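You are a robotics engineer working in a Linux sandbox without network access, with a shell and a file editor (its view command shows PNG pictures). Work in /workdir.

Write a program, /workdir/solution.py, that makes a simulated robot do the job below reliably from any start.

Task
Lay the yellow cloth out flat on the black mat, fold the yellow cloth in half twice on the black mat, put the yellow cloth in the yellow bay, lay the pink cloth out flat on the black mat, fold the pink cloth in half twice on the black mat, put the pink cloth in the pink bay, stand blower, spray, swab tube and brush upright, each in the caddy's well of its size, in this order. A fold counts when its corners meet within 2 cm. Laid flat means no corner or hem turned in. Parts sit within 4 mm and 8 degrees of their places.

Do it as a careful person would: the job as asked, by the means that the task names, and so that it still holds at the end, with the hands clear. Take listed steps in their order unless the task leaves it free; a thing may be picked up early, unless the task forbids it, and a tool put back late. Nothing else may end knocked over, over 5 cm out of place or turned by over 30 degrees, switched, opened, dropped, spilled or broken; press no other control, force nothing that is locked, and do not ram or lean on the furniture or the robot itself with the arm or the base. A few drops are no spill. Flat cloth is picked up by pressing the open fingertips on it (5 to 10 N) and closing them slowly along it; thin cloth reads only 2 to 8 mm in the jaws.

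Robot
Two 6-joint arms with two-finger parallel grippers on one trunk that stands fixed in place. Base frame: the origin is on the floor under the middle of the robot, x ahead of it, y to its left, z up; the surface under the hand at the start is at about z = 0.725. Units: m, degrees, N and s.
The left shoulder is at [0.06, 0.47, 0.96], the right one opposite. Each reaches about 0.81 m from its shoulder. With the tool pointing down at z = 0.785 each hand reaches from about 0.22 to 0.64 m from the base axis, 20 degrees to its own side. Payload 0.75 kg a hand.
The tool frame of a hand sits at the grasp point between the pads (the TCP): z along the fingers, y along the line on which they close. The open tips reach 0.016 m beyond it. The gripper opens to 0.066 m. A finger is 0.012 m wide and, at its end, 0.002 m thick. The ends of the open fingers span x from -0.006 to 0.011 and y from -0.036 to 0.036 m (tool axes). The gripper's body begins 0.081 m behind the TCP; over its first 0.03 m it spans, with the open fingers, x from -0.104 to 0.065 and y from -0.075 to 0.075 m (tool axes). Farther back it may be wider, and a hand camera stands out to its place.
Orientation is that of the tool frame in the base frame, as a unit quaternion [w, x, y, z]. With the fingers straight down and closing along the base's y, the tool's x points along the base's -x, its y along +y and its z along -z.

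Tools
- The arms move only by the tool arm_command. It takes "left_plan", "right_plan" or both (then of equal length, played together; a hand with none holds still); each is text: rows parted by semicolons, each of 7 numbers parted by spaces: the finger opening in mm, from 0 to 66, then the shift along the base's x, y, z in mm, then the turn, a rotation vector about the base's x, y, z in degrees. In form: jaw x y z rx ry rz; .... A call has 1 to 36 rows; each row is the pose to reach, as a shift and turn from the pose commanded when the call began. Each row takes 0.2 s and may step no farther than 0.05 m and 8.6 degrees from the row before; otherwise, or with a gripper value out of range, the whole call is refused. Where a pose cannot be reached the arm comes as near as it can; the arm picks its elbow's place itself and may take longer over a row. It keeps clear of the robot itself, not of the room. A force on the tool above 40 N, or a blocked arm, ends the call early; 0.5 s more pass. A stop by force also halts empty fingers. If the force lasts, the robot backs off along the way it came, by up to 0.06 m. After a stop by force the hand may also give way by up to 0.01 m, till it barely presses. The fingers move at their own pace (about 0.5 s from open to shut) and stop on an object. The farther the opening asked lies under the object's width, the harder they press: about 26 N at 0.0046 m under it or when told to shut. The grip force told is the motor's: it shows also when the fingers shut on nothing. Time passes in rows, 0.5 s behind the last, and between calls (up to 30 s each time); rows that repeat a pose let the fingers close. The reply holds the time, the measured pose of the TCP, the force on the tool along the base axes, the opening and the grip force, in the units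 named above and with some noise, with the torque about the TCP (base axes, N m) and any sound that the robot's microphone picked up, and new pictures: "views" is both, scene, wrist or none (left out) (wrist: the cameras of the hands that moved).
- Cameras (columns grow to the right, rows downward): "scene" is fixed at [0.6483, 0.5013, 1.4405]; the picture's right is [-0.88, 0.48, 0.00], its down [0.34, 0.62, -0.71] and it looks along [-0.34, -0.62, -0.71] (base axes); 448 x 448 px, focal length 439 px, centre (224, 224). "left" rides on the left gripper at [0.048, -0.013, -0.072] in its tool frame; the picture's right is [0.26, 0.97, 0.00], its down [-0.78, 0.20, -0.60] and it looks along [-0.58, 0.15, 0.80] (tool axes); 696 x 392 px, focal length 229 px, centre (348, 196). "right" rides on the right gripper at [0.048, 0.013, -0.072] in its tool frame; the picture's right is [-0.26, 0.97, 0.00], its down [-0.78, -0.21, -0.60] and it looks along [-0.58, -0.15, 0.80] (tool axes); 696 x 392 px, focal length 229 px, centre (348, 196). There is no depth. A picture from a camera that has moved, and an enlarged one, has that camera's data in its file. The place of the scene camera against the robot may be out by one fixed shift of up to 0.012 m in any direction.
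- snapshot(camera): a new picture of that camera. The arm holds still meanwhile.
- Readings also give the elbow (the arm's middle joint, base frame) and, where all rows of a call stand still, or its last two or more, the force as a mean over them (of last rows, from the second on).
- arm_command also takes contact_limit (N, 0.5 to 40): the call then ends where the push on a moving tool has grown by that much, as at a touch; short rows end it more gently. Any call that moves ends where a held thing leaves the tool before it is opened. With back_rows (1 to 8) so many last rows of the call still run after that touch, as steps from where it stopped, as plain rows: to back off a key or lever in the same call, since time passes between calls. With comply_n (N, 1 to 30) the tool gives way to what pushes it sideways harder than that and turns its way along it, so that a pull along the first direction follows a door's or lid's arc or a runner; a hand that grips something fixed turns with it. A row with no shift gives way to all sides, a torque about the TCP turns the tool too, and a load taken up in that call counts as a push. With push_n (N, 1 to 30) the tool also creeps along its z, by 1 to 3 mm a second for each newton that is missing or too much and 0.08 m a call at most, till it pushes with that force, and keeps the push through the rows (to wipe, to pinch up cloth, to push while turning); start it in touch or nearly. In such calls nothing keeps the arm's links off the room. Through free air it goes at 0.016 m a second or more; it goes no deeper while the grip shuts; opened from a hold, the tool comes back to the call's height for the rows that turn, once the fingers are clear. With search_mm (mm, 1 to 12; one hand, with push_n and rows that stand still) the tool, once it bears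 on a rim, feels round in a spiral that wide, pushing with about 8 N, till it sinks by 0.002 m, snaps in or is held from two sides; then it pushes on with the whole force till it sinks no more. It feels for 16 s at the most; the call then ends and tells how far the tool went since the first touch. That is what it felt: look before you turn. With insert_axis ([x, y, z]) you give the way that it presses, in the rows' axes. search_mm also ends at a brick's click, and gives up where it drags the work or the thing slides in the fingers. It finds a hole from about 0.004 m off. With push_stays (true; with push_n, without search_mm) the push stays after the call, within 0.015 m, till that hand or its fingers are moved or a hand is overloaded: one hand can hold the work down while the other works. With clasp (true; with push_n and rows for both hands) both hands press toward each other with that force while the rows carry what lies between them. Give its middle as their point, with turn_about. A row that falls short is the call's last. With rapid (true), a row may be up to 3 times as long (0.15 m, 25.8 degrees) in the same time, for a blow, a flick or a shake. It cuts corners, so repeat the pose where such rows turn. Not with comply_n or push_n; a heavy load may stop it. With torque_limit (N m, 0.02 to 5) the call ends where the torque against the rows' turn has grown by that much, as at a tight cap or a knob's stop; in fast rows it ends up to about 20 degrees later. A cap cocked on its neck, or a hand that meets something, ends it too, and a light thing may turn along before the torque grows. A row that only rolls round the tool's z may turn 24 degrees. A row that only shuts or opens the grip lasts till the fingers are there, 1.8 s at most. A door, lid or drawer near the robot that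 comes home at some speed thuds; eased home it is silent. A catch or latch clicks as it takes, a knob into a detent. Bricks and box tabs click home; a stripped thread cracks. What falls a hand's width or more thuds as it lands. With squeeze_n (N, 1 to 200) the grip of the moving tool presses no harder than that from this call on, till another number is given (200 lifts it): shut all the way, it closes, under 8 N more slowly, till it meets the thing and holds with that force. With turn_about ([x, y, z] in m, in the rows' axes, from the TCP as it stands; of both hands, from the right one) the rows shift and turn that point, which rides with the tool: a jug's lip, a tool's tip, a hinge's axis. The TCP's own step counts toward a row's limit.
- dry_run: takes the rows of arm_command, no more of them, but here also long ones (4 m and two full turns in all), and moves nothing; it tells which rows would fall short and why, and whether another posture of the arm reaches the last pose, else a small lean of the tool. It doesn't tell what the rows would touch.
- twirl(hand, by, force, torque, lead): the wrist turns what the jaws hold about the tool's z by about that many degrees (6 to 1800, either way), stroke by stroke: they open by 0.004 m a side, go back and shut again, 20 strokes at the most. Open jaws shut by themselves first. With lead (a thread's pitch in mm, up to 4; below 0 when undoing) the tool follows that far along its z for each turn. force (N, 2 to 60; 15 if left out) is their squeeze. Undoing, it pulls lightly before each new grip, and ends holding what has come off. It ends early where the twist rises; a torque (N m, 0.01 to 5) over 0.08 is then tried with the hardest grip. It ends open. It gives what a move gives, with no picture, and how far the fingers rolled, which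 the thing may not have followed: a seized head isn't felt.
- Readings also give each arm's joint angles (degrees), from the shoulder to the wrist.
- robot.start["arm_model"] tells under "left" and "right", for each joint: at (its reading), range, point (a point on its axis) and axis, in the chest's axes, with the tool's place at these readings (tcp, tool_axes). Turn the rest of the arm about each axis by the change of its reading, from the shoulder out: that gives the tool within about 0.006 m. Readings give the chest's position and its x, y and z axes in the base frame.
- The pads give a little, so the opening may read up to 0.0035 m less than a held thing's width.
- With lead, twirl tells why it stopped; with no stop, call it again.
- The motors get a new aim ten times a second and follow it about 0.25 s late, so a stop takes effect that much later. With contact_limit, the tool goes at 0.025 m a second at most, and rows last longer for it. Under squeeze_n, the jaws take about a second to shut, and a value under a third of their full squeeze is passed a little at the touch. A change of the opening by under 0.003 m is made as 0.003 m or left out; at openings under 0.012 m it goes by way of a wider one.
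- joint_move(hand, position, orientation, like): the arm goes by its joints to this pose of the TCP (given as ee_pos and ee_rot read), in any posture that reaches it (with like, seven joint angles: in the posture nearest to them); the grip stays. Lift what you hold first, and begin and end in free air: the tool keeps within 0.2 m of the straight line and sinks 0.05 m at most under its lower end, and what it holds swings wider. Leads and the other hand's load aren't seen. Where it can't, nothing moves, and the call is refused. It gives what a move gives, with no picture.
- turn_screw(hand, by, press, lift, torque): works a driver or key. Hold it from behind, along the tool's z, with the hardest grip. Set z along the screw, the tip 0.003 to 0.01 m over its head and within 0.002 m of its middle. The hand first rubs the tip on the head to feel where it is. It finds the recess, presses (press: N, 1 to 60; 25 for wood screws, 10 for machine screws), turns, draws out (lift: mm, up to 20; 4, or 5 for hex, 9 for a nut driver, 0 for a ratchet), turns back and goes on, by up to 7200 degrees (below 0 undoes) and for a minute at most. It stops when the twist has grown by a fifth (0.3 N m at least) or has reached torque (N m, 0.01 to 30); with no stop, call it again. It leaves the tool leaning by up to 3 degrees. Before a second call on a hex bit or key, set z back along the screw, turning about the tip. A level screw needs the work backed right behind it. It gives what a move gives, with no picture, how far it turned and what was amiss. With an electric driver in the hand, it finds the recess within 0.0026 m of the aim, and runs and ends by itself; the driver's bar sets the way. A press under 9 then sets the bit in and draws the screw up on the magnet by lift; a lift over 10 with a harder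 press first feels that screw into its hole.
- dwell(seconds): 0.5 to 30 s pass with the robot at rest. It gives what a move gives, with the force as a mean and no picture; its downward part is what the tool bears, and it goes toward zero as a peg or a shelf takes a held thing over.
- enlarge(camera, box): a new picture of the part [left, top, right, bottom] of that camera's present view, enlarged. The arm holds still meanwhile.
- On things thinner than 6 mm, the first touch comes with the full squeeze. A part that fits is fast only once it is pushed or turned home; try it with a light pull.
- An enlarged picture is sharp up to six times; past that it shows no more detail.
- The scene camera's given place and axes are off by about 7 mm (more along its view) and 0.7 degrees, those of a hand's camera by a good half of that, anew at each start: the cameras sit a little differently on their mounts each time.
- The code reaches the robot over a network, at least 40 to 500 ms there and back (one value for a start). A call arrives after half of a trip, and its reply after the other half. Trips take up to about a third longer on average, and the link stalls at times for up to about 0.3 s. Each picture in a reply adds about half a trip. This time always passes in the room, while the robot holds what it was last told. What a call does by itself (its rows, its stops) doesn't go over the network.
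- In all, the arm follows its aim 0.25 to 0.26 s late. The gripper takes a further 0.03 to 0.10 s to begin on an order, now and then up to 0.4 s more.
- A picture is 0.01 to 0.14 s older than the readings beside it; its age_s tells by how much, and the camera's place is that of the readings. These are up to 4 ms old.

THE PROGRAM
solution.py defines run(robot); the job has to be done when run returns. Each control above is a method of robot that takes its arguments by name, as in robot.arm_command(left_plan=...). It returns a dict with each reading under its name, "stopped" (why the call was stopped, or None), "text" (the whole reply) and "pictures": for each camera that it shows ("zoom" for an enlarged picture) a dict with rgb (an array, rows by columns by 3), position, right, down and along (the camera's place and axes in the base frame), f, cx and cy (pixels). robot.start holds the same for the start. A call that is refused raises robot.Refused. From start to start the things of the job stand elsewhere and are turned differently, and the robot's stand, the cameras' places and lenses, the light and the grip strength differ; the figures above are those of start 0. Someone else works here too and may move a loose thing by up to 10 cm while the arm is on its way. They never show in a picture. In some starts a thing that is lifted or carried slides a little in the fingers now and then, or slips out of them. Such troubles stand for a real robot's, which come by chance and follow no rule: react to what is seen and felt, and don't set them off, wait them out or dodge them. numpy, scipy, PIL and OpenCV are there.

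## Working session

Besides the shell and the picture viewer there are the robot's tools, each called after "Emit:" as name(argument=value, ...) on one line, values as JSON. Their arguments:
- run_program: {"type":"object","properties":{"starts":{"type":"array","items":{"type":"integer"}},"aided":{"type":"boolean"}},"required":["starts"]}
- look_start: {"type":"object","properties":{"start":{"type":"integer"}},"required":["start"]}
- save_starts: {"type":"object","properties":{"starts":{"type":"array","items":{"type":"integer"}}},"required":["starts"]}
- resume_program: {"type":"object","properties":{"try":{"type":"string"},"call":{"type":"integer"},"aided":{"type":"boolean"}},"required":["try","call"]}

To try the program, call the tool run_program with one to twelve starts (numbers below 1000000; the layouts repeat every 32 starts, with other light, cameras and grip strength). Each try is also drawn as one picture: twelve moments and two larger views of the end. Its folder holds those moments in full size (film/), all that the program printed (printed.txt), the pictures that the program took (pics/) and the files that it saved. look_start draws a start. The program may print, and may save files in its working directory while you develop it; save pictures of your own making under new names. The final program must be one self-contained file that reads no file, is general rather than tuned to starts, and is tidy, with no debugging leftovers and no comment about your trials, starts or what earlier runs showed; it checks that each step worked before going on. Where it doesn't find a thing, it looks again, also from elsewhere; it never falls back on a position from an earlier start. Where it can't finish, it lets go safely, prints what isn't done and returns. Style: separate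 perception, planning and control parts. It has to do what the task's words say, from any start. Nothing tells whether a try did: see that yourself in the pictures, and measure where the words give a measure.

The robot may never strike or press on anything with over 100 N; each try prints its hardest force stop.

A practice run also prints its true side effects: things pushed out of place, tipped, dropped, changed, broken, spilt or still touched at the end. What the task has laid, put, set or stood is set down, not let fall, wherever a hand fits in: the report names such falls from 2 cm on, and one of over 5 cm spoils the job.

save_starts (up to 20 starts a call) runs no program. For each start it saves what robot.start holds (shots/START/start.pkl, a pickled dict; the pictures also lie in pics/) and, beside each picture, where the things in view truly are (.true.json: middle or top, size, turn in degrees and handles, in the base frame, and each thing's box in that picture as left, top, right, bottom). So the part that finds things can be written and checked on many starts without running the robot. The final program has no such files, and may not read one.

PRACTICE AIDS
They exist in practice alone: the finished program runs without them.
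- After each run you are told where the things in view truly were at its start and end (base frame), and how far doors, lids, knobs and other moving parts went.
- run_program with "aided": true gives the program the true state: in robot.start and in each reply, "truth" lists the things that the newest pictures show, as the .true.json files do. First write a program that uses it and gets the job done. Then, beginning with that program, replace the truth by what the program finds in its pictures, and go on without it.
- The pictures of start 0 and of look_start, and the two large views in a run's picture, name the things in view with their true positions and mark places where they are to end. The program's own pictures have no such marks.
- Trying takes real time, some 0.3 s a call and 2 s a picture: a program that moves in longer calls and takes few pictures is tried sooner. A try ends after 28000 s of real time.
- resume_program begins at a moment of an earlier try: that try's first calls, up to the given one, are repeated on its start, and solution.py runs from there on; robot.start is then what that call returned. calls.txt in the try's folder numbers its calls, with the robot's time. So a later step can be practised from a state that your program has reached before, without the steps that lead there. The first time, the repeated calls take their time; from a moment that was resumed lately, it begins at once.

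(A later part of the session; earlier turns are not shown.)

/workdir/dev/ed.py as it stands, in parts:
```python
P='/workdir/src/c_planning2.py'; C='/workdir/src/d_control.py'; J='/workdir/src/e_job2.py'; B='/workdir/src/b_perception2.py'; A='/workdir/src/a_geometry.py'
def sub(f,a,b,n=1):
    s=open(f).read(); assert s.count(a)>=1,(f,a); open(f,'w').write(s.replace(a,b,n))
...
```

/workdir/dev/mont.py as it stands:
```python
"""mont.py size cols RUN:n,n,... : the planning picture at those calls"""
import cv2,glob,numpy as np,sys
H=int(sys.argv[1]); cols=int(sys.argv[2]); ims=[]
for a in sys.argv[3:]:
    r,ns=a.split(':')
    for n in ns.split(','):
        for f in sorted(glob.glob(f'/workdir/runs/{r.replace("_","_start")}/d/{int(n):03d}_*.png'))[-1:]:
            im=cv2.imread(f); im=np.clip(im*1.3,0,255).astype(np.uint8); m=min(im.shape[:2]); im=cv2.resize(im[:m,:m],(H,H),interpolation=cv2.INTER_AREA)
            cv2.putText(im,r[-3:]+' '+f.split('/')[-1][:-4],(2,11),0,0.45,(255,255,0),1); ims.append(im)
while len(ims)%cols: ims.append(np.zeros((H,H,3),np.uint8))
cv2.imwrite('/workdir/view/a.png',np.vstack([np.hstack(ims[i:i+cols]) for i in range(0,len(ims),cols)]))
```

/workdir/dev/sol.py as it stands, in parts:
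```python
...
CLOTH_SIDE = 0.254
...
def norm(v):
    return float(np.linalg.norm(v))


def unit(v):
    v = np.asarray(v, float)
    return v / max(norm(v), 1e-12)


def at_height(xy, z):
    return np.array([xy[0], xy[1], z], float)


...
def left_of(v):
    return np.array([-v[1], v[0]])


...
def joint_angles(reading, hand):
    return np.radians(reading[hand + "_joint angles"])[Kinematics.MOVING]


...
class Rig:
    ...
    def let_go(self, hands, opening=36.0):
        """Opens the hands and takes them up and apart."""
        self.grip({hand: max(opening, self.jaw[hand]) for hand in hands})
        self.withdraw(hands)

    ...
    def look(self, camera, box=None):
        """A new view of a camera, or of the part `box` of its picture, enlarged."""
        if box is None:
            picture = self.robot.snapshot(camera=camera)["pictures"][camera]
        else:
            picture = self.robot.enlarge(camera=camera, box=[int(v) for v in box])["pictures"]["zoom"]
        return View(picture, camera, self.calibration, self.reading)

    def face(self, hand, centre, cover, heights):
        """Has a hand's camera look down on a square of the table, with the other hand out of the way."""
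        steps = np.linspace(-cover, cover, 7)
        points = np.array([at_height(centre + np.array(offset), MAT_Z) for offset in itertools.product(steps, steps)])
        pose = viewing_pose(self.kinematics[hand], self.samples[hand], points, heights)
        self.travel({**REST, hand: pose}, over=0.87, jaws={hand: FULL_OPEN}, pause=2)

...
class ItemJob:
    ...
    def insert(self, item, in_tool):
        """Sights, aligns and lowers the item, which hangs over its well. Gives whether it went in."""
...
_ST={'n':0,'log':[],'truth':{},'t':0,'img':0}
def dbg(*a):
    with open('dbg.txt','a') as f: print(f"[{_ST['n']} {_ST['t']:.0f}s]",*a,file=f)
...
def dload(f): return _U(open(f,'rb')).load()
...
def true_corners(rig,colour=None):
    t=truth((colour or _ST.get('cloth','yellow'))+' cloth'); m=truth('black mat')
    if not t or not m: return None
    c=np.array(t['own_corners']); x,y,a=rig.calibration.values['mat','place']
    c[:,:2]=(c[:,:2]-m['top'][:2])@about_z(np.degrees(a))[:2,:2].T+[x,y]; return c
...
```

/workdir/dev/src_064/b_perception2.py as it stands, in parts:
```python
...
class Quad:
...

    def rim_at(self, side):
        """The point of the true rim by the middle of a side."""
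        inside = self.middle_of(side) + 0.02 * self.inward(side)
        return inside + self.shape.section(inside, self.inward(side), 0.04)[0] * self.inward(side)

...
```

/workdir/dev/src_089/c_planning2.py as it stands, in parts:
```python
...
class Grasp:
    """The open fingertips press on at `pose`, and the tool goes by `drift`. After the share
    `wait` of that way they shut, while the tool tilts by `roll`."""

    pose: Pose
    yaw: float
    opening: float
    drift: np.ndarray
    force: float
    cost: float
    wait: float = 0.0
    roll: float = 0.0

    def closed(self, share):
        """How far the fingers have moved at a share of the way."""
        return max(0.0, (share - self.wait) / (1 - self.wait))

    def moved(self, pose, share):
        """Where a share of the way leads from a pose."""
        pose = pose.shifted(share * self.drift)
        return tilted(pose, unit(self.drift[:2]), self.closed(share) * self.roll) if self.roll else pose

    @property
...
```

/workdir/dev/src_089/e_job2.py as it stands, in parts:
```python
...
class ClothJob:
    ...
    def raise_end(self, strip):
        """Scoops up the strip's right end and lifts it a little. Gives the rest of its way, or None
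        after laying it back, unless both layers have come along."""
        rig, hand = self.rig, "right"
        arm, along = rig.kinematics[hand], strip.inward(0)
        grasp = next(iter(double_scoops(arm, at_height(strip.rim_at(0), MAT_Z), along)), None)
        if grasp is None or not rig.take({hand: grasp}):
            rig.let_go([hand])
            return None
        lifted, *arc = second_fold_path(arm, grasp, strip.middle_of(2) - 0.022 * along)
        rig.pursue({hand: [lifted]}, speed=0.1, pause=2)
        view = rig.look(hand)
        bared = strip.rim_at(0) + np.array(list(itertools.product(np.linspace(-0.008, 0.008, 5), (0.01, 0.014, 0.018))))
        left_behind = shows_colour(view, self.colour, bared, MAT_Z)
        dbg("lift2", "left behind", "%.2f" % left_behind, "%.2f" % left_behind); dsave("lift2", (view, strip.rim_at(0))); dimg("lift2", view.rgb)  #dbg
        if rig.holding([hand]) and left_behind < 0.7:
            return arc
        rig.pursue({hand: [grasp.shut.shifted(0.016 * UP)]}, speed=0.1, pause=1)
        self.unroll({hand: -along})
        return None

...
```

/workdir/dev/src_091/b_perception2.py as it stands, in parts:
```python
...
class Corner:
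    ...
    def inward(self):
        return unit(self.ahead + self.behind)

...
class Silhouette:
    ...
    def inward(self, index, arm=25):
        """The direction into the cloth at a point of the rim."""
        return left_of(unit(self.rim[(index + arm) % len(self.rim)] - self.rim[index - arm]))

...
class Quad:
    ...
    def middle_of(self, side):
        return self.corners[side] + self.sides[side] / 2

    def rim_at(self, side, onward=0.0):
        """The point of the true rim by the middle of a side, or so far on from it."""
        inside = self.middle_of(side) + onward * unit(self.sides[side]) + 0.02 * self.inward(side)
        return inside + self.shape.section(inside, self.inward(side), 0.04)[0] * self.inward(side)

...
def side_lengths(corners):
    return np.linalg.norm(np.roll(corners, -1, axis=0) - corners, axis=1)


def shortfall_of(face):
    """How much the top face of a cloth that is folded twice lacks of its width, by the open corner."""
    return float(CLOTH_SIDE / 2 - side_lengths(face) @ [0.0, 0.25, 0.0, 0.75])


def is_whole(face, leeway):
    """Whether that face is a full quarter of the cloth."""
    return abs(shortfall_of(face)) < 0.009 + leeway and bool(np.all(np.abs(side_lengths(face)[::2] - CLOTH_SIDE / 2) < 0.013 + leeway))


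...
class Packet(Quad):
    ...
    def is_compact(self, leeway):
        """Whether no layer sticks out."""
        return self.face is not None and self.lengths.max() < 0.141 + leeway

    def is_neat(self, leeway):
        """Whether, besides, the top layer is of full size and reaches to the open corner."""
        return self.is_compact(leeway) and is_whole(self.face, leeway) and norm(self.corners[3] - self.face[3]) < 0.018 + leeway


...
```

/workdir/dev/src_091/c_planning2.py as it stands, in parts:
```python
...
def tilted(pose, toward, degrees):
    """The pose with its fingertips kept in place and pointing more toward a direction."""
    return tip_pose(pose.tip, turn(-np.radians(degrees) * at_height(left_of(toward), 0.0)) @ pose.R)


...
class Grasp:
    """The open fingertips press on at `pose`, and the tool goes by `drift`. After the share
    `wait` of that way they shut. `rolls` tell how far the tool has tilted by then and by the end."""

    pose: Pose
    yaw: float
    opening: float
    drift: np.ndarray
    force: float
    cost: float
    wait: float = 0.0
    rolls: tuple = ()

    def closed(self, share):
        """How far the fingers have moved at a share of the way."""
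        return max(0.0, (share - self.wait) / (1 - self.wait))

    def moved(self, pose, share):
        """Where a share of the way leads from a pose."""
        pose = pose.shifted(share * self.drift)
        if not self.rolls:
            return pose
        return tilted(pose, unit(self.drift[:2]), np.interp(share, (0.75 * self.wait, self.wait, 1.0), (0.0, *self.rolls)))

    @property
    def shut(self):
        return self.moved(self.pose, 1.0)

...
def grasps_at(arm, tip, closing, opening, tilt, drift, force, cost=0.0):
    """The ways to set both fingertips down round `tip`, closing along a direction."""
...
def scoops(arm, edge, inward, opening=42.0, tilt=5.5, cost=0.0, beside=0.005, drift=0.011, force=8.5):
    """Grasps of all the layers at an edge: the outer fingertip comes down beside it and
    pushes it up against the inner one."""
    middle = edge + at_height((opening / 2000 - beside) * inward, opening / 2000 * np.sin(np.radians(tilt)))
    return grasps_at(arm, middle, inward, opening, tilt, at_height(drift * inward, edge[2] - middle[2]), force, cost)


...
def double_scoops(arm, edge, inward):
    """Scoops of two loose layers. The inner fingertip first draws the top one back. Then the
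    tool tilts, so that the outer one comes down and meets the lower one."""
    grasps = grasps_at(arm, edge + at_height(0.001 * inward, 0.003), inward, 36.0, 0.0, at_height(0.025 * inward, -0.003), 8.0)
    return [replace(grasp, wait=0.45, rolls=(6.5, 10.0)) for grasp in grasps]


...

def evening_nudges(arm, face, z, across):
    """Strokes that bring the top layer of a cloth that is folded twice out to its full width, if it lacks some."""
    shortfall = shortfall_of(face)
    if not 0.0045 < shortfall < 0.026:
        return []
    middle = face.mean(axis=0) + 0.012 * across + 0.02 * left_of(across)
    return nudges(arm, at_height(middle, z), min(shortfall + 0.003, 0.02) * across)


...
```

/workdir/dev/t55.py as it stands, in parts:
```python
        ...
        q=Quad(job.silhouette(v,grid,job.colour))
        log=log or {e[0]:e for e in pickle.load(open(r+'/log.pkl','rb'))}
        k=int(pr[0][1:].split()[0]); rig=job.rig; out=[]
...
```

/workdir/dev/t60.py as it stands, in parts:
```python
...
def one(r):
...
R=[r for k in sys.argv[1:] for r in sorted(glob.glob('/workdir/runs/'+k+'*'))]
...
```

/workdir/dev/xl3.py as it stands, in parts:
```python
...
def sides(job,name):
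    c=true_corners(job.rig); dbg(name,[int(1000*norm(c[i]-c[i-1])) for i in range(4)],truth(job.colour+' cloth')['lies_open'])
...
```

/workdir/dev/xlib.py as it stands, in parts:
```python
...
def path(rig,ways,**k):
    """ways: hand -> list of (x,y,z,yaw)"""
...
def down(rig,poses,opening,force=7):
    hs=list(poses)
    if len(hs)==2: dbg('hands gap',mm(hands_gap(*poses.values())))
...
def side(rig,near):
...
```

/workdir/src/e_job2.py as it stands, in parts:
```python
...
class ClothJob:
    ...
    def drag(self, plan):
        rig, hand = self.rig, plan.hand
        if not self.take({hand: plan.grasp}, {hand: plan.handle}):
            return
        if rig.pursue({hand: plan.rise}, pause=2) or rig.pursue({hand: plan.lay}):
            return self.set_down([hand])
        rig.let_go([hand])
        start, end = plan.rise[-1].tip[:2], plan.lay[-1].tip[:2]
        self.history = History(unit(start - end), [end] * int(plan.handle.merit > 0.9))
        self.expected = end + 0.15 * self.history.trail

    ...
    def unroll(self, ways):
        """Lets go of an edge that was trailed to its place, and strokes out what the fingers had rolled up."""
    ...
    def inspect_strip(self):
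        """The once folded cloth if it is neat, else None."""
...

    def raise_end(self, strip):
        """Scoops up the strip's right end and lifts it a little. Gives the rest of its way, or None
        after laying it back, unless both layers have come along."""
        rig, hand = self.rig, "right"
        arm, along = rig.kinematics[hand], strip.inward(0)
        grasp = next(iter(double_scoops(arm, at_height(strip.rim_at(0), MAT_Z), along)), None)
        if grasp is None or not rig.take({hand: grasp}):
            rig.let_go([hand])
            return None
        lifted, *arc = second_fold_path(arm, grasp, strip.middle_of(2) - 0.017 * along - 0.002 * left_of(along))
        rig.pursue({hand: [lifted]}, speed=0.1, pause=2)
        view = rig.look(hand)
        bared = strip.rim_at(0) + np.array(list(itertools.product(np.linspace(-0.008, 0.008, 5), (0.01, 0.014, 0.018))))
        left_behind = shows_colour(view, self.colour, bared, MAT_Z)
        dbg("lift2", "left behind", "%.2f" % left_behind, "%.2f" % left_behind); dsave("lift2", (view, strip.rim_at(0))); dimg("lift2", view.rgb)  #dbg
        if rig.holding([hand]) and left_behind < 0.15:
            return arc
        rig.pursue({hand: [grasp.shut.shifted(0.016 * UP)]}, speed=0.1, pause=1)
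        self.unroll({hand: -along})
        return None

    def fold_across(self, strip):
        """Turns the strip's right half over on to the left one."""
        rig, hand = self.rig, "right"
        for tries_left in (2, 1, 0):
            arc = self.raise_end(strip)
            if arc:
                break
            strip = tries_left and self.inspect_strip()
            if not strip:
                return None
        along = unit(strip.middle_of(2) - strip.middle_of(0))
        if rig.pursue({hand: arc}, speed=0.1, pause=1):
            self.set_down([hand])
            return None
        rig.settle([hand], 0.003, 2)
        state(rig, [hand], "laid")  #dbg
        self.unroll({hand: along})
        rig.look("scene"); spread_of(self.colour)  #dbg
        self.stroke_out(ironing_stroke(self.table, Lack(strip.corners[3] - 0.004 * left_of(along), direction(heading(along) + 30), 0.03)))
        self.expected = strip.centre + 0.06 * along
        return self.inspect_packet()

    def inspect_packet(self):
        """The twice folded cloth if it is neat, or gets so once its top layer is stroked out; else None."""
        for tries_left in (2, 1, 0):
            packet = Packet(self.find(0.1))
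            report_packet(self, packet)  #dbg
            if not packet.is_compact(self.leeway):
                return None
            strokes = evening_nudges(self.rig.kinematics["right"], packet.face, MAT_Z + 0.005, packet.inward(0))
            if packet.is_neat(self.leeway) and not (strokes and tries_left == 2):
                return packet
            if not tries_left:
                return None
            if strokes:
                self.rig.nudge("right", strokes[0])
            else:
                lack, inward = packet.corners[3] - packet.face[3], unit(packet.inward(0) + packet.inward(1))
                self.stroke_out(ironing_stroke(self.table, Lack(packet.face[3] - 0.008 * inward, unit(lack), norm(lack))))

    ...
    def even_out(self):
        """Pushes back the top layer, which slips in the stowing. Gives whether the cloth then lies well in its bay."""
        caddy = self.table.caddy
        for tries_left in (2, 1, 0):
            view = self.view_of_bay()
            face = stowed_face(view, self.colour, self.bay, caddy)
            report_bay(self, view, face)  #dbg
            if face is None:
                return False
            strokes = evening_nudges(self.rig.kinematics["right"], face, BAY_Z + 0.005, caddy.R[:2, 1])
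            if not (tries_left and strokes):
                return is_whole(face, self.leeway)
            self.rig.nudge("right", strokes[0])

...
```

View /workdir/view/a.png

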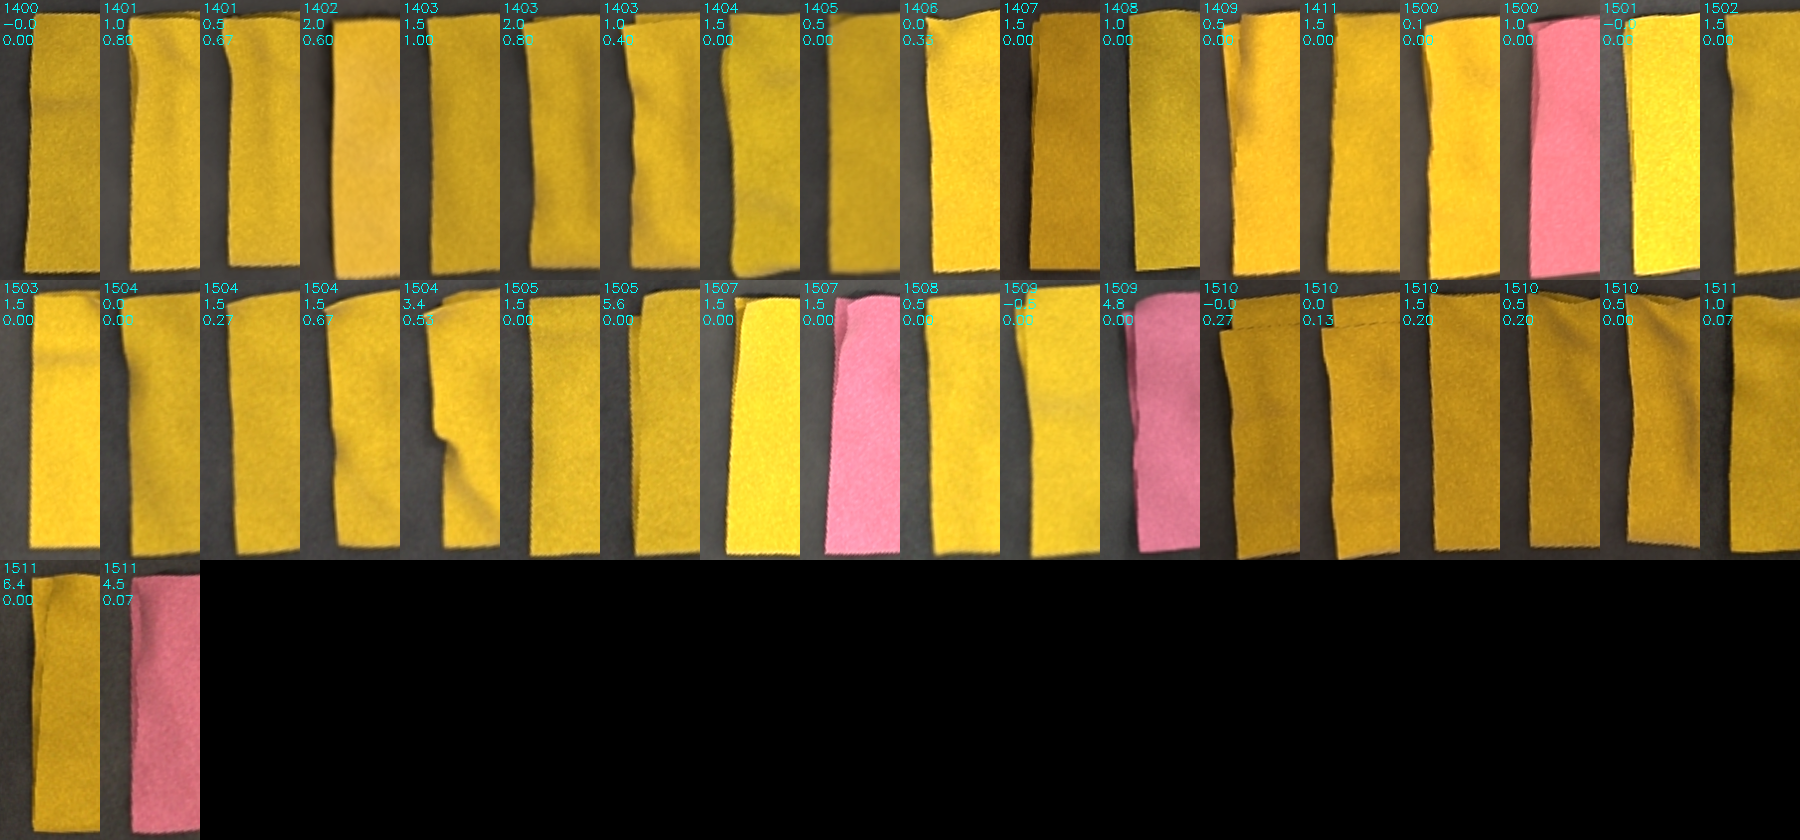

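```bash
cd /workdir; cat dev/ed.py; cat > /tmp/e1.py <<'EOF'
exec(open('/workdir/dev/ed.py').read())
P='/workdir/src/c_planning2.py'; J='/workdir/src/e_job2.py'; B='/workdir/src/b_perception2.py'
sub(P,'''`wait` of that way they shut. `rolls` tell how far the tool has tilted by then and by the end."""''','''`wait` of that way they shut, while the tool tilts by `roll`."""''')
sub(P,"    rolls: tuple = ()\n","    roll: float = 0.0\n")
sub(P,'''        if not self.rolls:
            return pose
        return tilted(pose, unit(self.drift[:2]), np.interp(share, (0.75 * self.wait, self.wait, 1.0), (0.0, *self.rolls)))
''','''        return tilted(pose, unit(self.drift[:2]), self.closed(share) * self.roll) if self.roll else pose
''')
sub(P,'''    """Scoops of two loose layers. The inner fingertip first draws the top one back. Then the
    tool tilts, so that the outer one comes down and meets the lower one."""
    grasps = grasps_at(arm, edge + at_height(0.001 * inward, 0.003), inward, 36.0, 0.0, at_height(0.025 * inward, -0.003), 8.0)
    return [replace(grasp, wait=0.45, rolls=(6.5, 10.0)) for grasp in grasps]
''','''    """Scoops of two loose layers. The outer fingertip slides up to them before the fingers
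    shut, and the tool tilts on so that it keeps down."""
    return [replace(grasp, wait=0.36, roll=4.0) for grasp in scoops(arm, edge, inward, 33.0, 6.0, beside=0.013, drift=0.022)]
''')
sub(P,'''def evening_nudges(arm, face, z, across):''','''def evening_nudges(arm, face, z, across, excess):''')
sub(P,"if not 0.0045 < shortfall < 0.026:","if not 0.0065 < shortfall < 0.026:")
sub(P,"min(shortfall + 0.003, 0.02) * across","min(shortfall + excess, 0.018) * across")
sub(J,"MAT_Z + 0.005, packet.inward(0))","MAT_Z + 0.005, packet.inward(0), 0.004)")
sub(J,"BAY_Z + 0.005, caddy.R[:2, 1])","BAY_Z + 0.005, caddy.R[:2, 1], -0.001)")
sub(J,'''        """Scoops up the strip's right end and lifts it a little. Gives the rest of its way, or None
        after laying it back, unless both layers have come along."""''','''        """Scoops up the strip's right end and lifts it a little. Gives the rest of its way. If a layer
        stays behind, it lays the other back, whose raised edge then bares it, and gives None."""''')
sub(J,"strip.middle_of(2) - 0.017 * along - 0.002 * left_of(along))","strip.middle_of(2) - 0.022 * along)")
sub(J,"left_behind < 0.15:","left_behind < 0.1:")
sub(J,'''        self.unroll({hand: -along})
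        return None
''','''        rig.let_go([hand])
        rig.look("scene"); dbg("AFTER MISS", np.round(1000 * true_corners(rig, self.colour)).astype(int).tolist() if _ST["truth"] else "")  #dbg
        return None
''')
sub(J,'''        for tries_left in (2, 1, 0):
            arc = self.raise_end(strip)
            if arc:
                break
            strip = tries_left and self.inspect_strip()
            if not strip:
                return None
''','''        arc = self.raise_end(strip) or self.raise_end(strip) or self.raise_end(strip)
        if arc is None:
            return None
''')
sub(B,'''    def rim_at(self, side, onward=0.0):
        """The point of the true rim by the middle of a side, or so far on from it."""
        inside = self.middle_of(side) + onward * unit(self.sides[side]) + 0.02 * self.inward(side)''','''    def rim_at(self, side):
        """The point of the true rim by the middle of a side."""
        inside = self.middle_of(side) + 0.02 * self.inward(side)''')
sub(B,'''    return abs(shortfall_of(face)) < 0.009 + leeway and bool(np.all(np.abs(side_lengths(face)[::2] - CLOTH_SIDE / 2) < 0.013 + leeway))''',
'''    return -0.0045 - leeway < shortfall_of(face) < 0.01 + leeway and bool(np.all(np.abs(side_lengths(face)[::2] - CLOTH_SIDE / 2) < 0.013 + leeway))''')
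sub(B,'''        """Whether no layer sticks out."""
        return self.face is not None and self.lengths.max() < 0.141 + leeway''','''        """Whether no layer sticks out, and none is tucked in, which would dent the outline."""
        return self.face is not None and self.lengths.max() < 0.141 + leeway and self.dent < 0.0043 + leeway / 2''')
sub(B,'''        return self.is_compact(leeway) and is_whole(self.face, leeway) and norm(self.corners[3] - self.face[3]) < 0.018 + leeway''',
'''        return (self.is_compact(leeway) and is_whole(self.face, leeway) and self.blunts[3] < 0.0095 + leeway
                and norm(self.corners[3] - self.face[3]) < 0.0195 + leeway)''')
EOF
python3 /tmp/e1.py; python3 dev/build.py lib; python3 dev/t60.py 086 087 088 089 091 | cut -c1-95; python3 dev/par.py x42.py 'LIMIT=520'
```

```text
P='/workdir/src/c_planning2.py'; C='/workdir/src/d_control.py'; J='/workdir/src/e_job2.py'; B='/workdir/src/b_perception2.py'; A='/workdir/src/a_geometry.py'
def sub(f,a,b,n=1):
    s=open(f).read(); assert s.count(a)>=1,(f,a); open(f,'w').write(s.replace(a,b,n))
def cut(f,a,b,new=''):
    s=open(f).read(); i=s.index(a); j=s.index(b,i); open(f,'w').write(s[:i]+new+s[j:])
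65
089 1407 205 pl 4 3d 11 L 133 132 130 131 F 130 128 130 128 gap 0 2 bl 3 db 2 2 N [[-1,2],[-2,4
087 1208 274 pl 9 3d 10 L 135 129 129 129 F 125 128 130 128 gap 0 2 bl 2 db 1 2 N [[-2,2],[-1,-
089 1411 193 pl 10 3d 22 L 128 131 134 134 F 128 129 126 123 gap -3 11 bl 8 db 1 2 N [[-4,1],[3
089 1405 279 pl 11 3d 16 L 133 130 134 133 F 131 132 131 123 gap -1 9 bl 6 db 1 1 N [[5,3],[1,1
089 1405 269 pl 11 3d 17 L 133 131 130 133 F 117 133 133 115 gap -2 18 bl 5 db 1 4 N [[1,1],[5,
091 1509 408 pl 11 3d 19 L 134 130 139 138 F 131 125 114 133 gap -9 3 bl 4 db 1 2 N [[-4,4],[7,
091 1502 430 pl 12 3d 16 L 130 129 136 128 F 129 128 117 123 gap -16 7 bl 8 db 2 3 N [[1,-2],[1
091 1501 353 pl 13 3d 13 L 131 130 135 129 F 129 127 122 125 gap -10 3 bl 7 db 1 2 N [[7,7],[2,
089 1411 183 pl 13 3d 23 L 128 132 134 134 F 112 114 131 127 gap 0 8 bl 7 db 1 3 - [[-4,2],[3,8
091 1503 246 pl 13 3d 18 L 129 128 131 128 F 128 127 128 116 gap 0 13 bl 4 db 1 3 N [[3,2],[0,4
088 1308 156 pl 13 3d 13 L 137 134 132 127 F 129 122 123 121 gap -7 7 bl 7 db 1 3 N [[-1,1],[0,
089 1409 225 pl 13 3d 17 L 133 129 135 134 F 132 121 125 116 gap -8 17 bl 3 db 1 1 - [[-1,6],[6
091 1500 178 pl 13 3d 24 L 133 130 133 134 F 127 122 128 129 gap -3 4 bl 7 db 3 2 N [[-2,-13],[
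091 1503 237 pl 14 3d 19 L 129 128 131 131 F 128 126 128 115 gap -1 15 bl 3 db 1 2 N [[3,2],[0,
089 1409 234 pl 14 3d 18 L 133 127 133 132 F 130 121 126 115 gap -4 17 bl 3 db 1 2 - [[-1,6],[-
087 1215 616 pl 14 3d 17 L 137 125 136 132 F 134 125 127 129 gap -7 3 bl 7 db 3 4 N [[-1,1],[2,
091 1502 421 pl 14 3d 19 L 129 127 137 131 F 125 124 122 117 gap -11 15 bl 7 db 1 4 N [[0,-3],[
091 1511 447 pl 15 3d 18 L 130 128 135 132 F 118 125 126 116 gap -4 18 bl 12 db 1 2 - [[0,2],[1
091 1511 437 pl 15 3d 19 L 131 129 136 130 F 130 127 122 114 gap -9 18 bl 10 db 1 2 - [[0,2],[1
091 1511 455 pl 15 3d 20 L 131 128 133 133 F 130 124 122 116 gap -7 18 bl 11 db 1 1 - [[-1,2],[
089 1408 229 pl 16 3d 16 L 130 131 132 137 F 126 123 126 119 gap -3 18 bl 7 db 1 4 N [[-5,-2],[
089 1400 200 pl 16 3d 17 L 133 131 129 133 F 129 130 128 129 gap -1 3 bl 5 db 2 6 N [[-11,3],[-
089 1408 220 pl 16 3d 17 L 129 131 133 136 F 125 123 126 117 gap -4 20 bl 8 db 2 4 - [[-5,-3],[
091 1508 241 pl 17 3d 20 L 134 126 137 135 F 134 120 122 121 gap -10 15 bl 9 db 2 2 N [[2,4],[1
091 1508 232 pl 17 3d 20 L 134 129 138 134 F 134 122 122 119 gap -11 16 bl 8 db 1 2 - [[2,4],[1
091 1508 253 pl 17 3d 19 L 134 127 136 134 F 133 123 122 119 gap -9 17 bl 10 db 2 3 - [[2,4],[1
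089 1400 187 pl 17 3d 18 L 132 131 130 134 F 128 132 129 115 gap 0 19 bl 5 db 2 7 N [[-11,2],[-
087 1215 182 pl 17 3d 24 L 133 136 132 131 F 131 121 128 114 gap 0 16 bl 3 db 2 6 - [[-3,10],[3
087 1215 190 pl 17 3d 22 L 134 135 131 130 F 124 117 131 128 gap 0 1 bl 3 db 2 4 N [[-3,10],[4,
091 1509 216 pl 19 3d 23 L 129 128 130 125 F 123 125 116 125 gap -14 1 bl 8 db 1 3 N [[-2,3],[6
089 1404 176 pl 20 3d 23 L 132 128 137 134 F 121 127 118 131 gap -16 3 bl 3 db 1 3 N [[-4,3],[-
091 1505 290 pl 20 3d 21 L 132 130 131 136 F 130 126 130 117 gap 1 19 bl 11 db 1 3 - [[-4,-2],[
091 1505 272 pl 21 3d 22 L 133 133 138 134 F 131 128 117 115 gap -7 20 bl 13 db 1 2 - [[-4,-2],
091 1505 281 pl 21 3d 22 L 130 131 134 134 F 124 126 127 117 gap -3 19 bl 12 db 1 2 - [[-4,-2],
091 1511 287 pl 22 3d 23 L 135 132 136 127 F 131 130 121 120 gap -12 3 bl 10 db 1 1 - [[3,5],[1
087 1207 409 pl 24 3d 24 L 133 132 131 129 F 121 123 124 121 gap -6 8 bl 5 db 1 2 N [[3,1],[-21
088 1303 268 pl 25 3d 25 L 139 134 140 130 F 120 118 105 130 gap -15 -2 bl 3 db 2 4 - [[25,3],[
091 1509 204 pl 25 3d 33 L 132 132 140 129 F 124 130 115 128 gap -23 3 bl 12 db 1 3 - [[-2,4],[
091 1507 220 pl 25 3d 28 L 131 130 137 137 F 130 127 121 134 gap -12 5 bl 9 db 1 3 - [[-9,-21],
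087 1208 549 pl 26 3d 26 L 135 130 129 127 F 130 128 122 126 gap -7 0 bl 3 db 1 2 N [[23,6],[26
091 1505 463 pl 27 3d 40 L 132 130 129 139 F 120 128 117 135 gap -11 5 bl 7 db 3 4 - [[15,-10],
087 1207 247 pl 27 3d 29 L 134 137 129 129 F 123 135 123 129 gap -5 0 bl 4 db 2 2 N [[-17,21],[
091 1505 452 pl 29 3d 40 L 134 129 127 138 F 120 126 111 135 gap -17 4 bl 7 db 2 3 - [[-8,10],[
087 1204 263 pl 30 3d 31 L 137 130 142 134 F 130 132 139 126 gap 1 3 bl 1 db 1 3 - [[-14,-12],[
091 1505 443 pl 30 3d 40 L 139 129 129 138 F 126 127 109 136 gap -21 5 bl 6 db 1 3 - [[-5,9],[-
091 1500 376 pl 44 3d 44 L 131 128 135 131 F 128 98 122 110 gap -8 23 bl 13 db 12 3 - [[1,3],[4
091 1500 387 pl 44 3d 45 L 132 128 136 132 F 133 114 108 108 gap -7 25 bl 11 db 12 3 - [[1,3],[
091 1500 366 pl 44 3d 45 L 132 132 135 129 F 128 112 121 104 gap -9 26 bl 10 db 10 4 - [[1,3],[
091 1507 415 pl 53 3d 54 L 133 132 131 128 F 128 123 127 120 gap -2 7 bl 7 db 5 7 - [[-1,1],[49
091 1507 425 pl 53 3d 56 L 132 133 130 128 F 119 125 131 122 gap 0 4 bl 6 db 5 8 - [[-1,0],[49,
```

```bash
cd /workdir; cat dev/tr.py | head -40; for s in 1501 1506; do echo == $s; grep -E "see |spread merit|MISSED|STOP|SET DOWN|worst|lacks|drag|RECOVER|ROOM|tauten" runs/091*$s/dbg.txt | grep -v tauten | cut -c1-130 | head -64; done
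```

```text
"""tr.py RUN: one token per move"""
import sys,glob,re
import numpy as np
def xy(x):
    c=np.array([[0,0,0]]+eval(re.search(r'(\[\[.*\]\]) max',x).group(1))); return max(np.linalg.norm((a-b)[:2]) for a in c for b in c)
for r in sorted(glob.glob('/workdir/runs/'+sys.argv[1]+'*')):
    out=[]
    for l in open(r+'/dbg.txt'):
        m=re.match(r'\[(\d+) (\d+)s\] (.*)',l)
        if not m: continue
        n,t,x=m.groups(); w=x.split()
        if w[0]=='see': out.append(f' {n}:{w[1][0]}{int(100*float(w[5] if len(w)>4 else w[3]))}')
        elif w[0]=='spread' and w[1]=='merit': out.append('>'+{'True':'H','False':'R'}.get(w[-1],w[-1][0].upper()))
        elif w[0]=='drag': out.append('>D')
        elif w[0]=='lacks': out.append('i'+','.join('%s/%.0f'%(a,float(b)) for a,b in re.findall(r'\((\d), ([\d.]+)\)',x)))
        elif w[0]=='worst': out.append('=%.0f'%float(w[1]))
        elif w[0]=='MISSED': out.append('miss')
        elif w[0]=='ROOM': out.append('room')
        elif w[0]=='SET': out.append('setdown')
        elif w[0]=='STOP': out.append('!'+('left' if 'left the tool' in x else 'F' if 'force' in x.split('time')[0] else 'reach'))
        elif w[0]=='lifted': out.append('('+','.join(re.findall(r'\], ([\d.]+)\)',x))+')')
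        elif w[0]=='taut': out.append({'True':'n','False':''}.get(w[2],w[2]))
        elif w[0]=='fold1': out.append('>FOLD1')
        elif w[0]=='lift2': out.append('>L'+w[4])
        elif w[0]=='PAIRS': out.append(x[5:].replace(' ',''))
        elif w[0]=='REL': out.append(' REL%d/'%xy(x)+re.search(r'max (\d+)',x).group(1))
        elif w[0] in('UNFINISHED','Traceback'): out.append(' '+w[0])
    print(r.split('start')[1],''.join(out))
== 1501
[44 89s] see yellow area 0.30 open 0.29 top 0.776
[44 89s] spread merit [0.71, 0.61] rough_spread
[67 137s] see yellow area 0.36 open 0.35 top 0.767
[67 137s] spread merit [1.61, 0.44] rough_spread
[90 183s] see yellow area 0.58 open 0.55 top 0.766
[90 183s] spread merit [1.57, 0.7] hem_spread
[117 243s] see yellow area 0.82 open 0.8 top 0.741
[117 243s] lacks [(1, 43.1), (1, 48.5)]
[133 274s] see yellow area 0.82 open 0.8 top 0.743
[133 274s] lacks [(1, 43.9)]
[145 296s] see yellow area 0.81 open 0.79 top 0.741
[145 296s] lacks []
[145 296s] worst 50.1
[145 296s] spread merit [1.6, 1.21] hem_spread
[151 310s] STOP None time: 309.7
[152 311s] STOP None time: 310.8
[153 312s] STOP None time: 312.0
[156 317s] MISSED ['left']
[158 321s] RECOVER left
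[160 325s] RECOVER right
[164 332s] see yellow area 0.82 open 0.8 top 0.747
[164 332s] lacks [(1, 40.3), (1, 44.6), (0, 10.9)]
[190 378s] STOP None time: 378.4
[191 380s] RECOVER right
[195 387s] see yellow area 0.83 open 0.81 top 0.743
[195 387s] lacks [(1, 40.5)]
[203 402s] see yellow area 0.81 open 0.79 top 0.743
[203 402s] lacks []
[203 402s] worst 49.4
[203 402s] spread merit [1.3, 1.07] hem_spread
[205 410s] STOP None time: 409.9
[205 410s] MISSED ['left', 'right']
[207 413s] RECOVER left
[209 417s] RECOVER right
[213 424s] see yellow area 0.81 open 0.79 top 0.743
[213 424s] lacks [(1, 45.3)]
[222 442s] see yellow area 0.81 open 0.79 top 0.742
[222 442s] lacks [(0, 9.9), (0, 11.3)]
[240 476s] see yellow area 0.84 open 0.81 top 0.741
[240 476s] lacks [(1, 40.9)]
[248 492s] see yellow area 0.82 open 0.79 top 0.742
[248 492s] worst 50.3
[248 492s] spread merit [1.0, 0.87] hem_spread
[250 500s] STOP None time: 499.9
[250 500s] MISSED ['left', 'right']
[252 503s] RECOVER left
[254 507s] RECOVER right
[258 514s] see yellow area 0.82 open 0.79 top 0.742
[258 514s] lacks [(1, 46.0)]
[267 531s] see yellow area 0.82 open 0.8 top 0.742
[267 531s] lacks []
[267 531s] worst 49.7
[267 531s] spread merit [0.7, 0.8] hem_spread
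[296 592s] see yellow area 1.01 open 0.97 top 0.736
[296 592s] lacks []
[296 592s] worst 7.6
[319 651s] see yellow area 0.52 open 0.5 top 0.738
[353 712s] see yellow area 0.27 open 0.26 top 0.744
== 1506
[44 95s] see yellow area 0.31 open 0.29 top 0.776
[44 95s] spread merit [0.58, 0.68] rough_spread
[66 143s] see yellow area 0.42 open 0.41 top 0.759
[66 143s] spread merit [1.62, 0.6] rough_spread
[86 186s] see yellow area 0.95 open 0.94 top 0.74
[86 186s] spread merit [1.0, 1.0] hem_spread
[98 210s] MISSED ['left']
[102 218s] see yellow area 0.91 open 0.9 top 0.743
[102 218s] spread merit [1.29, 1.03] rough_spread
[122 263s] see yellow area 0.72 open 0.7 top 0.748
[122 263s] spread merit [1.57, 0.45] rough_spread
[142 308s] see yellow area 0.79 open 0.77 top 0.75
[142 308s] spread merit [1.61, 0.43] rough_spread
[161 350s] see yellow area 0.78 open 0.76 top 0.745
[161 350s] drag {'left': 'yaw -85 lean 6'}
[178 388s] see yellow area 0.47 open 0.45 top 0.761
[178 388s] spread merit [0.71, 0.0] rough_spread
[198 431s] see yellow area 0.57 open 0.56 top 0.746
[198 431s] spread merit [0.92, 0.62] rough_spread
[214 469s] STOP stopped in row 2 (right hand): the held thing left the tool; the commanded pose is now the measured one time: 468.
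[222 487s] see yellow area 0.50 open 0.48 top 0.754
[222 487s] spread merit [0.8, 0.97] rough_spread
[242 530s] see yellow area 0.32 open 0.32 top 0.76
[242 530s] spread merit [1.21, 0.73] rough_spread
[264 575s] see yellow area 0.67 open 0.65 top 0.752
[264 575s] spread merit [0.71, 1.44] rough_spread
[285 630s] see yellow area 0.71 open 0.68 top 0.754
[285 630s] spread merit [1.0, 1.0] hem_spread
[309 684s] see yellow area 0.99 open 0.95 top 0.747
[309 684s] lacks [(0, 29.2), (0, 9.6), (0, 11.0)]
[334 734s] see yellow area 1.00 open 0.96 top 0.745
[334 734s] lacks [(0, 14.7)]
[344 755s] see yellow area 1.01 open 0.97 top 0.745
[344 755s] lacks []
[344 755s] worst 15.3
[344 755s] spread merit [1.26, 1.37] hem_spread
```

```bash
cd /workdir; python3 dev/tr.py 091 | cut -c1-420; python3 - <<'EOF'
import sys,glob,pickle; sys.path.insert(0,'/workdir/dev')
from sol import *
r=glob.glob('/workdir/runs/091*1501')[0]
L=dload(r+'/log.pkl')
for n,name,k,rep,dt in L:
    if n in (151,190,205,250):
        print(n,name,rep['text'][-420:].replace('\n',' | '))
        for h in ('left','right'): print(h,rep[h+'_joint angles'],rep[h+'_ee_pos'])
EOF
python3 dev/mont.py 2>&1 | head -5; ls runs/091*1501/d | head -60 | tr '\n' ' '
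```

```text
1500  44:y28>R(3.3,3.3) 66:y39>R(1.9,3.3) 85:y71>H(2.2,2.2) 112:y97i0/10 121:y99i=6>FOLD1(2.2,2.2) 142:y50[[-4,0,5],[-9,5,16]]>L0.00 REL14/27 178:y27 REL13/24 REL18/27 REL21/29 207:p27>D(2.2) 224:p43>R(3.0,7.8) 249:p65>R(2.2,1.9) 269:p69>H(2.2,7.8) 293:p94i0/14,0/13 313:p95i=8>FOLD1(2.2,2.6) 336:p51[[-1,2,6],[-1,9,12]]>L0.00 REL43/43 366:p26 REL44/45 376:p26 REL43/44 387:p26 REL44/45 389:p26 REL44/45>D(2.2) 405:p38>R
1501  44:y28>R(3.0,3.3) 67:y35>R(1.5,4.2) 90:y55>H(1.8,3.0) 117:y80i1/43,1/48 133:y80i1/44 145:y79i=50>H!reach!reach!reachmiss 164:y80i1/40,1/45,0/11!reach 195:y81i1/40 203:y79i=49>H!reachmiss 213:y79i1/45 222:y79i0/10,0/11 240:y81i1/41 248:y79=50>H!reachmiss 258:y79i1/46 267:y80i=50>H(1.5,1.8) 296:y97i=8>FOLD1(2.7,2.7) 319:y50[[2,1,4],[-3,4,6]]>L0.00 REL11/13 353:y26 REL12/13 REL13/14 REL12/12 UNFINISHED
1502  44:y28>Dmiss 57:y28>R(3.2,8.3) 82:y36>R(3.5,3.8) 102:y50>R(3.1,2.0) 121:y51>R(3.6,2.1) 141:y52>R(3.2,4.2) 160:y50>R(3.2,2.1) 181:y50>D(2.0) 200:y35>R(2.2,2.6) 220:y64>H(2.6,2.3) 242:y95i0/29 251:y95i0/10 262:y95i=11>FOLD1(2.2,2.1) 288:y50[[-2,-10,1],[-16,20,15]] 290:y50[[-2,-10,1],[-16,20,15]]>R(3.1,2.9) 310:y32[[0,0,0],[12,-16,3]]>R(2.9,2.6) 329:y55[[-36,5,9],[44,-4,1]]>H(2.3,2.7) 352:y94i1/11 361:y95i=9>FOLD1
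1503  44:y28>R(6.3,3.0) 66:y41>R(3.0,3.0) 87:y36>R(3.9,2.7) 104:y34>R(2.1,7.8) 128:y49>R(1.8,3.0) 149:y73>H(2.7,2.1) 173:y96i0/14 182:y97i=8>FOLD1(2.7,2.7) 205:y51[[1,-1,3],[4,3,2]]>L0.00 REL15/25 237:y26 REL14/19 246:y26 REL13/18 REL24/26 REL10/19 REL13/21 290:p27>D(2.4) 309:p45>R(1.5,1.5)!left 334:p55>R(1.2,3.9) UNFINISHED
1504  44:y28>R(3.3,7.8) 67:y40>R(1.8,1.8) 87:y94>H(2.1,1.8) 112:y97i0/13 121:y98i=7>FOLD1(2.7,2.7) 146:y50[[-3,-3,6],[4,8,3]]>L0.00 REL50/50 181:y27 REL49/50 183:y27 REL49/50>R(4.2,2.1) 204:y49>H(8.1,1.8) 225:y87i0/35,0/20,0/12,0/11,0/10 269:y89i0/13,0/28,1/10 294:y92i1/18,1/12 312:y93=22>H(2.1,2.7) 345:y99i0/12,0/12 367:y100i=8>FOLD1(2.7,2.1) 392:y51[[0,-2,7],[1,-10,18]]>L0.27 415:y50[[-1,-3,10],[1,-11,18]]>L0.67 44
1505  44:y28>R(4.1,3.9) 65:y43>Rmiss 78:y41>R(3.2,2.9) 99:y46>R(2.2,2.9) 121:y56>R(2.0,2.2) 141:y74>H(2.5,2.5) 167:y96i0/33,0/19 186:y97i0/21 195:y97i=20>H(2.0,1.8) 220:y98i=6>FOLD1(2.7,2.5) 244:y51[[0,-3,1],[0,0,0]]>L0.00 REL21/23 272:y27 REL20/22 281:y27 REL21/22 290:y27 REL19/21 292:y27 REL19/21>R(3.6,4.1) 313:y25[[12,-18,6],[29,20,10]]>D(3.8) 329:y42>R(2.8,2.0) 348:y86>H(2.2,2.5) 375:y97i0/11 384:y96i=6>FOLD1(2.7
1506  44:y28>R(3.0,2.7) 66:y41>R(1.5,2.3) 86:y94>Hmiss 102:y90>R(2.3,7.6) 122:y70>R(2.7,2.7) 142:y77>R(2.3,2.7) 161:y76>D(2.7) 178:y45>R(3.0,1.5) 198:y56>R(2.7,1.9)!left 222:y48>R(1.5,2.3) 242:y32>R(3.0,3.0) 264:y65>R(3.4,2.3) 285:y68>H(2.7,2.7) 309:y95i0/29,0/10,0/11 334:y96i0/15 344:y97i=15>H(1.9,1.9) UNFINISHED
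1507  44:y28>D(2.0) 59:y44>R(3.5,7.4) 79:y37>R(2.3,1.6) 101:y31>D(7.0) 116:y68>R(1.6,2.7) 137:y94>H(2.7,2.7) 162:y97i=8>FOLD1(2.7,2.7) 189:y52[[-4,-3,4],[-1,5,12]]>L0.00 REL27/31 220:y28 REL25/28 REL12/23 236:p27>D(2.3) 252:p48>R(2.3,2.3) 273:p63>R(2.3,2.3) 292:p83>H(2.0,8.2) 316:p86i1/24,1/24,1/25 342:p96i0/10 354:p98i=8>FOLD1(2.7,2.3) 382:p51[[0,0,2],[0,9,15]]>L0.00 REL51/52 415:p26 REL53/54 425:p26 REL53/56 REL54/
1508  44:y28>R(2.5,2.3) 71:y48>Rmiss 85:y48>R(2.9,1.8) 104:y57>H(3.5,1.8) 128:y71>H(3.2,2.3)!left 152:y60>H(2.9,2.6) 176:y96i=8>FOLD1(2.6,2.7) 200:y50[[-3,1,6],[0,11,1]]>L0.00 REL18/22 232:y26 REL17/20 241:y27 REL17/20 253:y27 REL17/19 255:y27 REL17/19>R(3.8,2.3) 275:y44>H(2.9,2.9)!left 299:y54>D(2.3) 315:y47>R(3.2,2.2) 338:y74>H(2.6,2.5) 362:y96i=6>FOLD1(2.1,3.0) 386:y51[[-4,7,9],[14,-14,3]] 388:y51[[-4,7,9],[14,-14
1509  44:y28>R(4.5,3.4) 66:y40>D(2.2) 82:y43>R(2.8,2.2) 104:y68>R(7.6,2.0) 124:y85>H(2.5,2.2) 152:y96i=7>FOLD1(2.8,2.0) 175:y50[[-3,1,1],[0,0,0]]>L0.00 REL28/35 204:y27 REL25/33 216:y27 REL19/23 REL12/18 234:p27>D(2.2) 252:p40>R(2.8,8.4)!left 279:p34>R(2.8,2.8) 300:p41>R(2.8,1.7) 320:p86>H(2.5,2.5) 347:p97i0/11 357:p99i=6>FOLD1(2.5,2.5) 379:p51[[0,0,0],[-6,4,7]]>L0.00 REL16/24 408:p27 REL11/19 REL16/24 REL17/21(2.0) 
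1510  44:y28>R(4.6,2.5) 66:y36>R(1.8,2.9) 88:y94>H(2.1,2.2) 114:y97i=6>FOLD1(2.5,2.7) 139:y52[[-1,-10,6],[13,-4,7]]>L0.27 162:y52[[-1,-10,7],[14,-5,4]]>L0.13 REL155/156 195:y35[[-1,-9,7],[22,5,4]] 197:y35[[-1,-9,7],[22,5,4]]>R(2.9,2.5) 220:y38>R(2.4,2.2) 241:y50>H(3.0,1.8) 266:y93>H(2.1,2.5) 290:y94i=7>FOLD1(2.9,2.5) 318:y50[[-2,-1,6],[-3,-5,6]]>L0.20 340:y50[[-1,-3,7],[-3,-6,6]]>L0.20 362:y49[[-2,-5,6],[-3,-6,6]]>L0
1511  44:y28>R(4.4,3.4) 66:y40>R(2.0,2.4) 88:y93>H(1.9,2.4) 115:y96i=7>FOLD1(2.4,2.4) 139:y50[[-2,-1,3],[0,0,0]]>L0.07 REL29/33 175:y27 REL29/31 177:y27 REL29/31>D(2.6) 191:y45>R(2.0,3.1) 212:y64>H(2.7,2.7) 234:y97i=5>FOLD1(2.7,2.6) 253:y51[[2,4,8],[2,-11,3]]>L0.00 REL24/25 287:y27 REL21/23 REL13/16 307:p27>D(2.9) 323:p47>R(2.0,2.2) 344:p64>H(2.4,2.6) 368:p98i0/13 379:p99i=7>FOLD1(2.2,2.4) 403:p50[[-1,2,4],[-1,4,6]]>
151 arm_command 3] | right_ft_torque: [-0.12, 0.2, 0.04] | right_width: 0.0363 | right_grip_force: 1.6 | right_joint angles: [29.0, 22.8, 0.0, 139.4, 72.3, 23.5, -148.2] | right_elbow: [0.2102, -0.387, 1.214] | left joints allow a turn about the tool's z of: [10.0, -170.0] | right joints allow a turn about the tool's z of: [320.0, -30.0] | chest position: [-0.0001, 0.0001, 0.96] | chest axes: [[1.0, 0.0, 0.0002], [0.0, 1.0, 0.0], [-0.0002, 0.0, 1.0]]
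left [70.6, 53.5, 0.0, 66.5, -3.3, 42.6, -6.8] [0.2649, -0.0901, 0.7502]
right [29.0, 22.8, 0.0, 139.4, 72.3, 23.5, -148.2] [0.2824, -0.2601, 0.7462]
190 arm_command ip_force: 0.9 | right_joint angles: [62.5, 37.4, 0.0, 98.8, 1.4, 44.5, -9.8] | right_elbow: [0.1659, -0.2661, 1.1621] | right hand out of reach, approached as far as the arm can: row 6 (row 6: the arm would meet the robot's body; short by 0.005 m and 0.0 degrees) | right joints allow a turn about the tool's z of: [140.0, 0.0] | chest position: [-0.0, 0.0001, 0.96] | chest axes: [[1.0, 0.0, 0.0], [0.0, 1.0, 0.0], [0.0, 0.0, 1.0]]
left [-3.5, -9.8, 0.0, 103.7, 0.7, 84.4, -6.4] [0.3727, 0.4868, 1.0461]
right [62.5, 37.4, 0.0, 98.8, 1.4, 44.5, -9.8] [0.2575, -0.0826, 0.7457]
205 arm_command 2.3, -0.9, 0.1] | right_ft_torque: [-0.04, 0.04, 0.01] | right_width: 0.036 | right_grip_force: 0.0 | right_joint angles: [38.2, 18.6, 0.0, 132.3, 9.5, 25.6, 95.2] | right_elbow: [0.18, -0.3763, 1.2249] | left joints allow a turn about the tool's z of: [10.0, -140.0] | right joints allow a turn about the tool's z of: [80.0, -270.0] | chest position: [-0.0, 0.0001, 0.96] | chest axes: [[1.0, 0.0, 0.0], [0.0, 1.0, 0.0], [0.0, 0.0, 1.0]]
left [73.3, 60.9, 0.0, 46.7, -11.7, 68.3, -1.1] [0.2664, -0.0868, 0.7674]
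right [38.2, 18.6, 0.0, 132.3, 9.5, 25.6, 95.2] [0.296, -0.2666, 0.7644]
250 arm_command  -1.1, 1.0] | right_ft_torque: [0.0, 0.03, 0.03] | right_width: 0.0414 | right_grip_force: 0.0 | right_joint angles: [43.0, 16.6, 0.0, 134.9, -18.4, 20.0, -50.7] | right_elbow: [0.1649, -0.373, 1.2298] | left joints allow a turn about the tool's z of: [10.0, -150.0] | right joints allow a turn about the tool's z of: [220.0, -120.0] | chest position: [-0.0, 0.0001, 0.96] | chest axes: [[1.0, 0.0, 0.0], [0.0, 1.0, 0.0], [0.0, 0.0, 1.0]]
left [69.5, 44.7, 0.0, 85.0, 2.5, 17.4, -13.3] [0.2649, -0.0863, 0.7722]
right [43.0, 16.6, 0.0, 134.9, -18.4, 20.0, -50.7] [0.3076, -0.2686, 0.771]
Traceback (most recent call last):
  File "/workdir/dev/mont.py", line 3, in <module>
    H=int(sys.argv[1]); cols=int(sys.argv[2]); ims=[]
          ~~~~~~~~^^^
IndexError: list index out of range
044_see.pkl 044_spread.png 067_see.pkl 067_spread.png 090_see.pkl 090_spread.png 115_hidden.png 117_iron.png 117_see.pkl 133_iron.png 133_see.pkl 145_see.pkl 145_spread.png 164_iron.png 164_see.pkl 195_iron.png 195_see.pkl 203_see.pkl 203_spread.png 213_iron.png 213_see.pkl 222_iron.png 222_see.pkl 240_iron.png 240_see.pkl 248_see.pkl 248_spread.png 258_iron.png 258_see.pkl 267_see.pkl 267_spread.png 294_hidden.png 296_fold1.png 296_see.pkl 319_see.pkl 319_strip.png 331_lift2.pkl 331_lift2.png 353_packet.png 353_see.pkl 367_bay.pkl 367_bay.png 378_bay.pkl 378_bay.png 380_items.pkl 382_items.pkl 384_items.pkl 386_hover.pkl 386_hover.png 392_round.pkl 392_round.png 398_over.pkl 398_over.png 407_seated.pkl 407_seated.png 409_items.pkl 411_items.pkl 413_items.pkl 415_hover.pkl 415_hover.png 
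```

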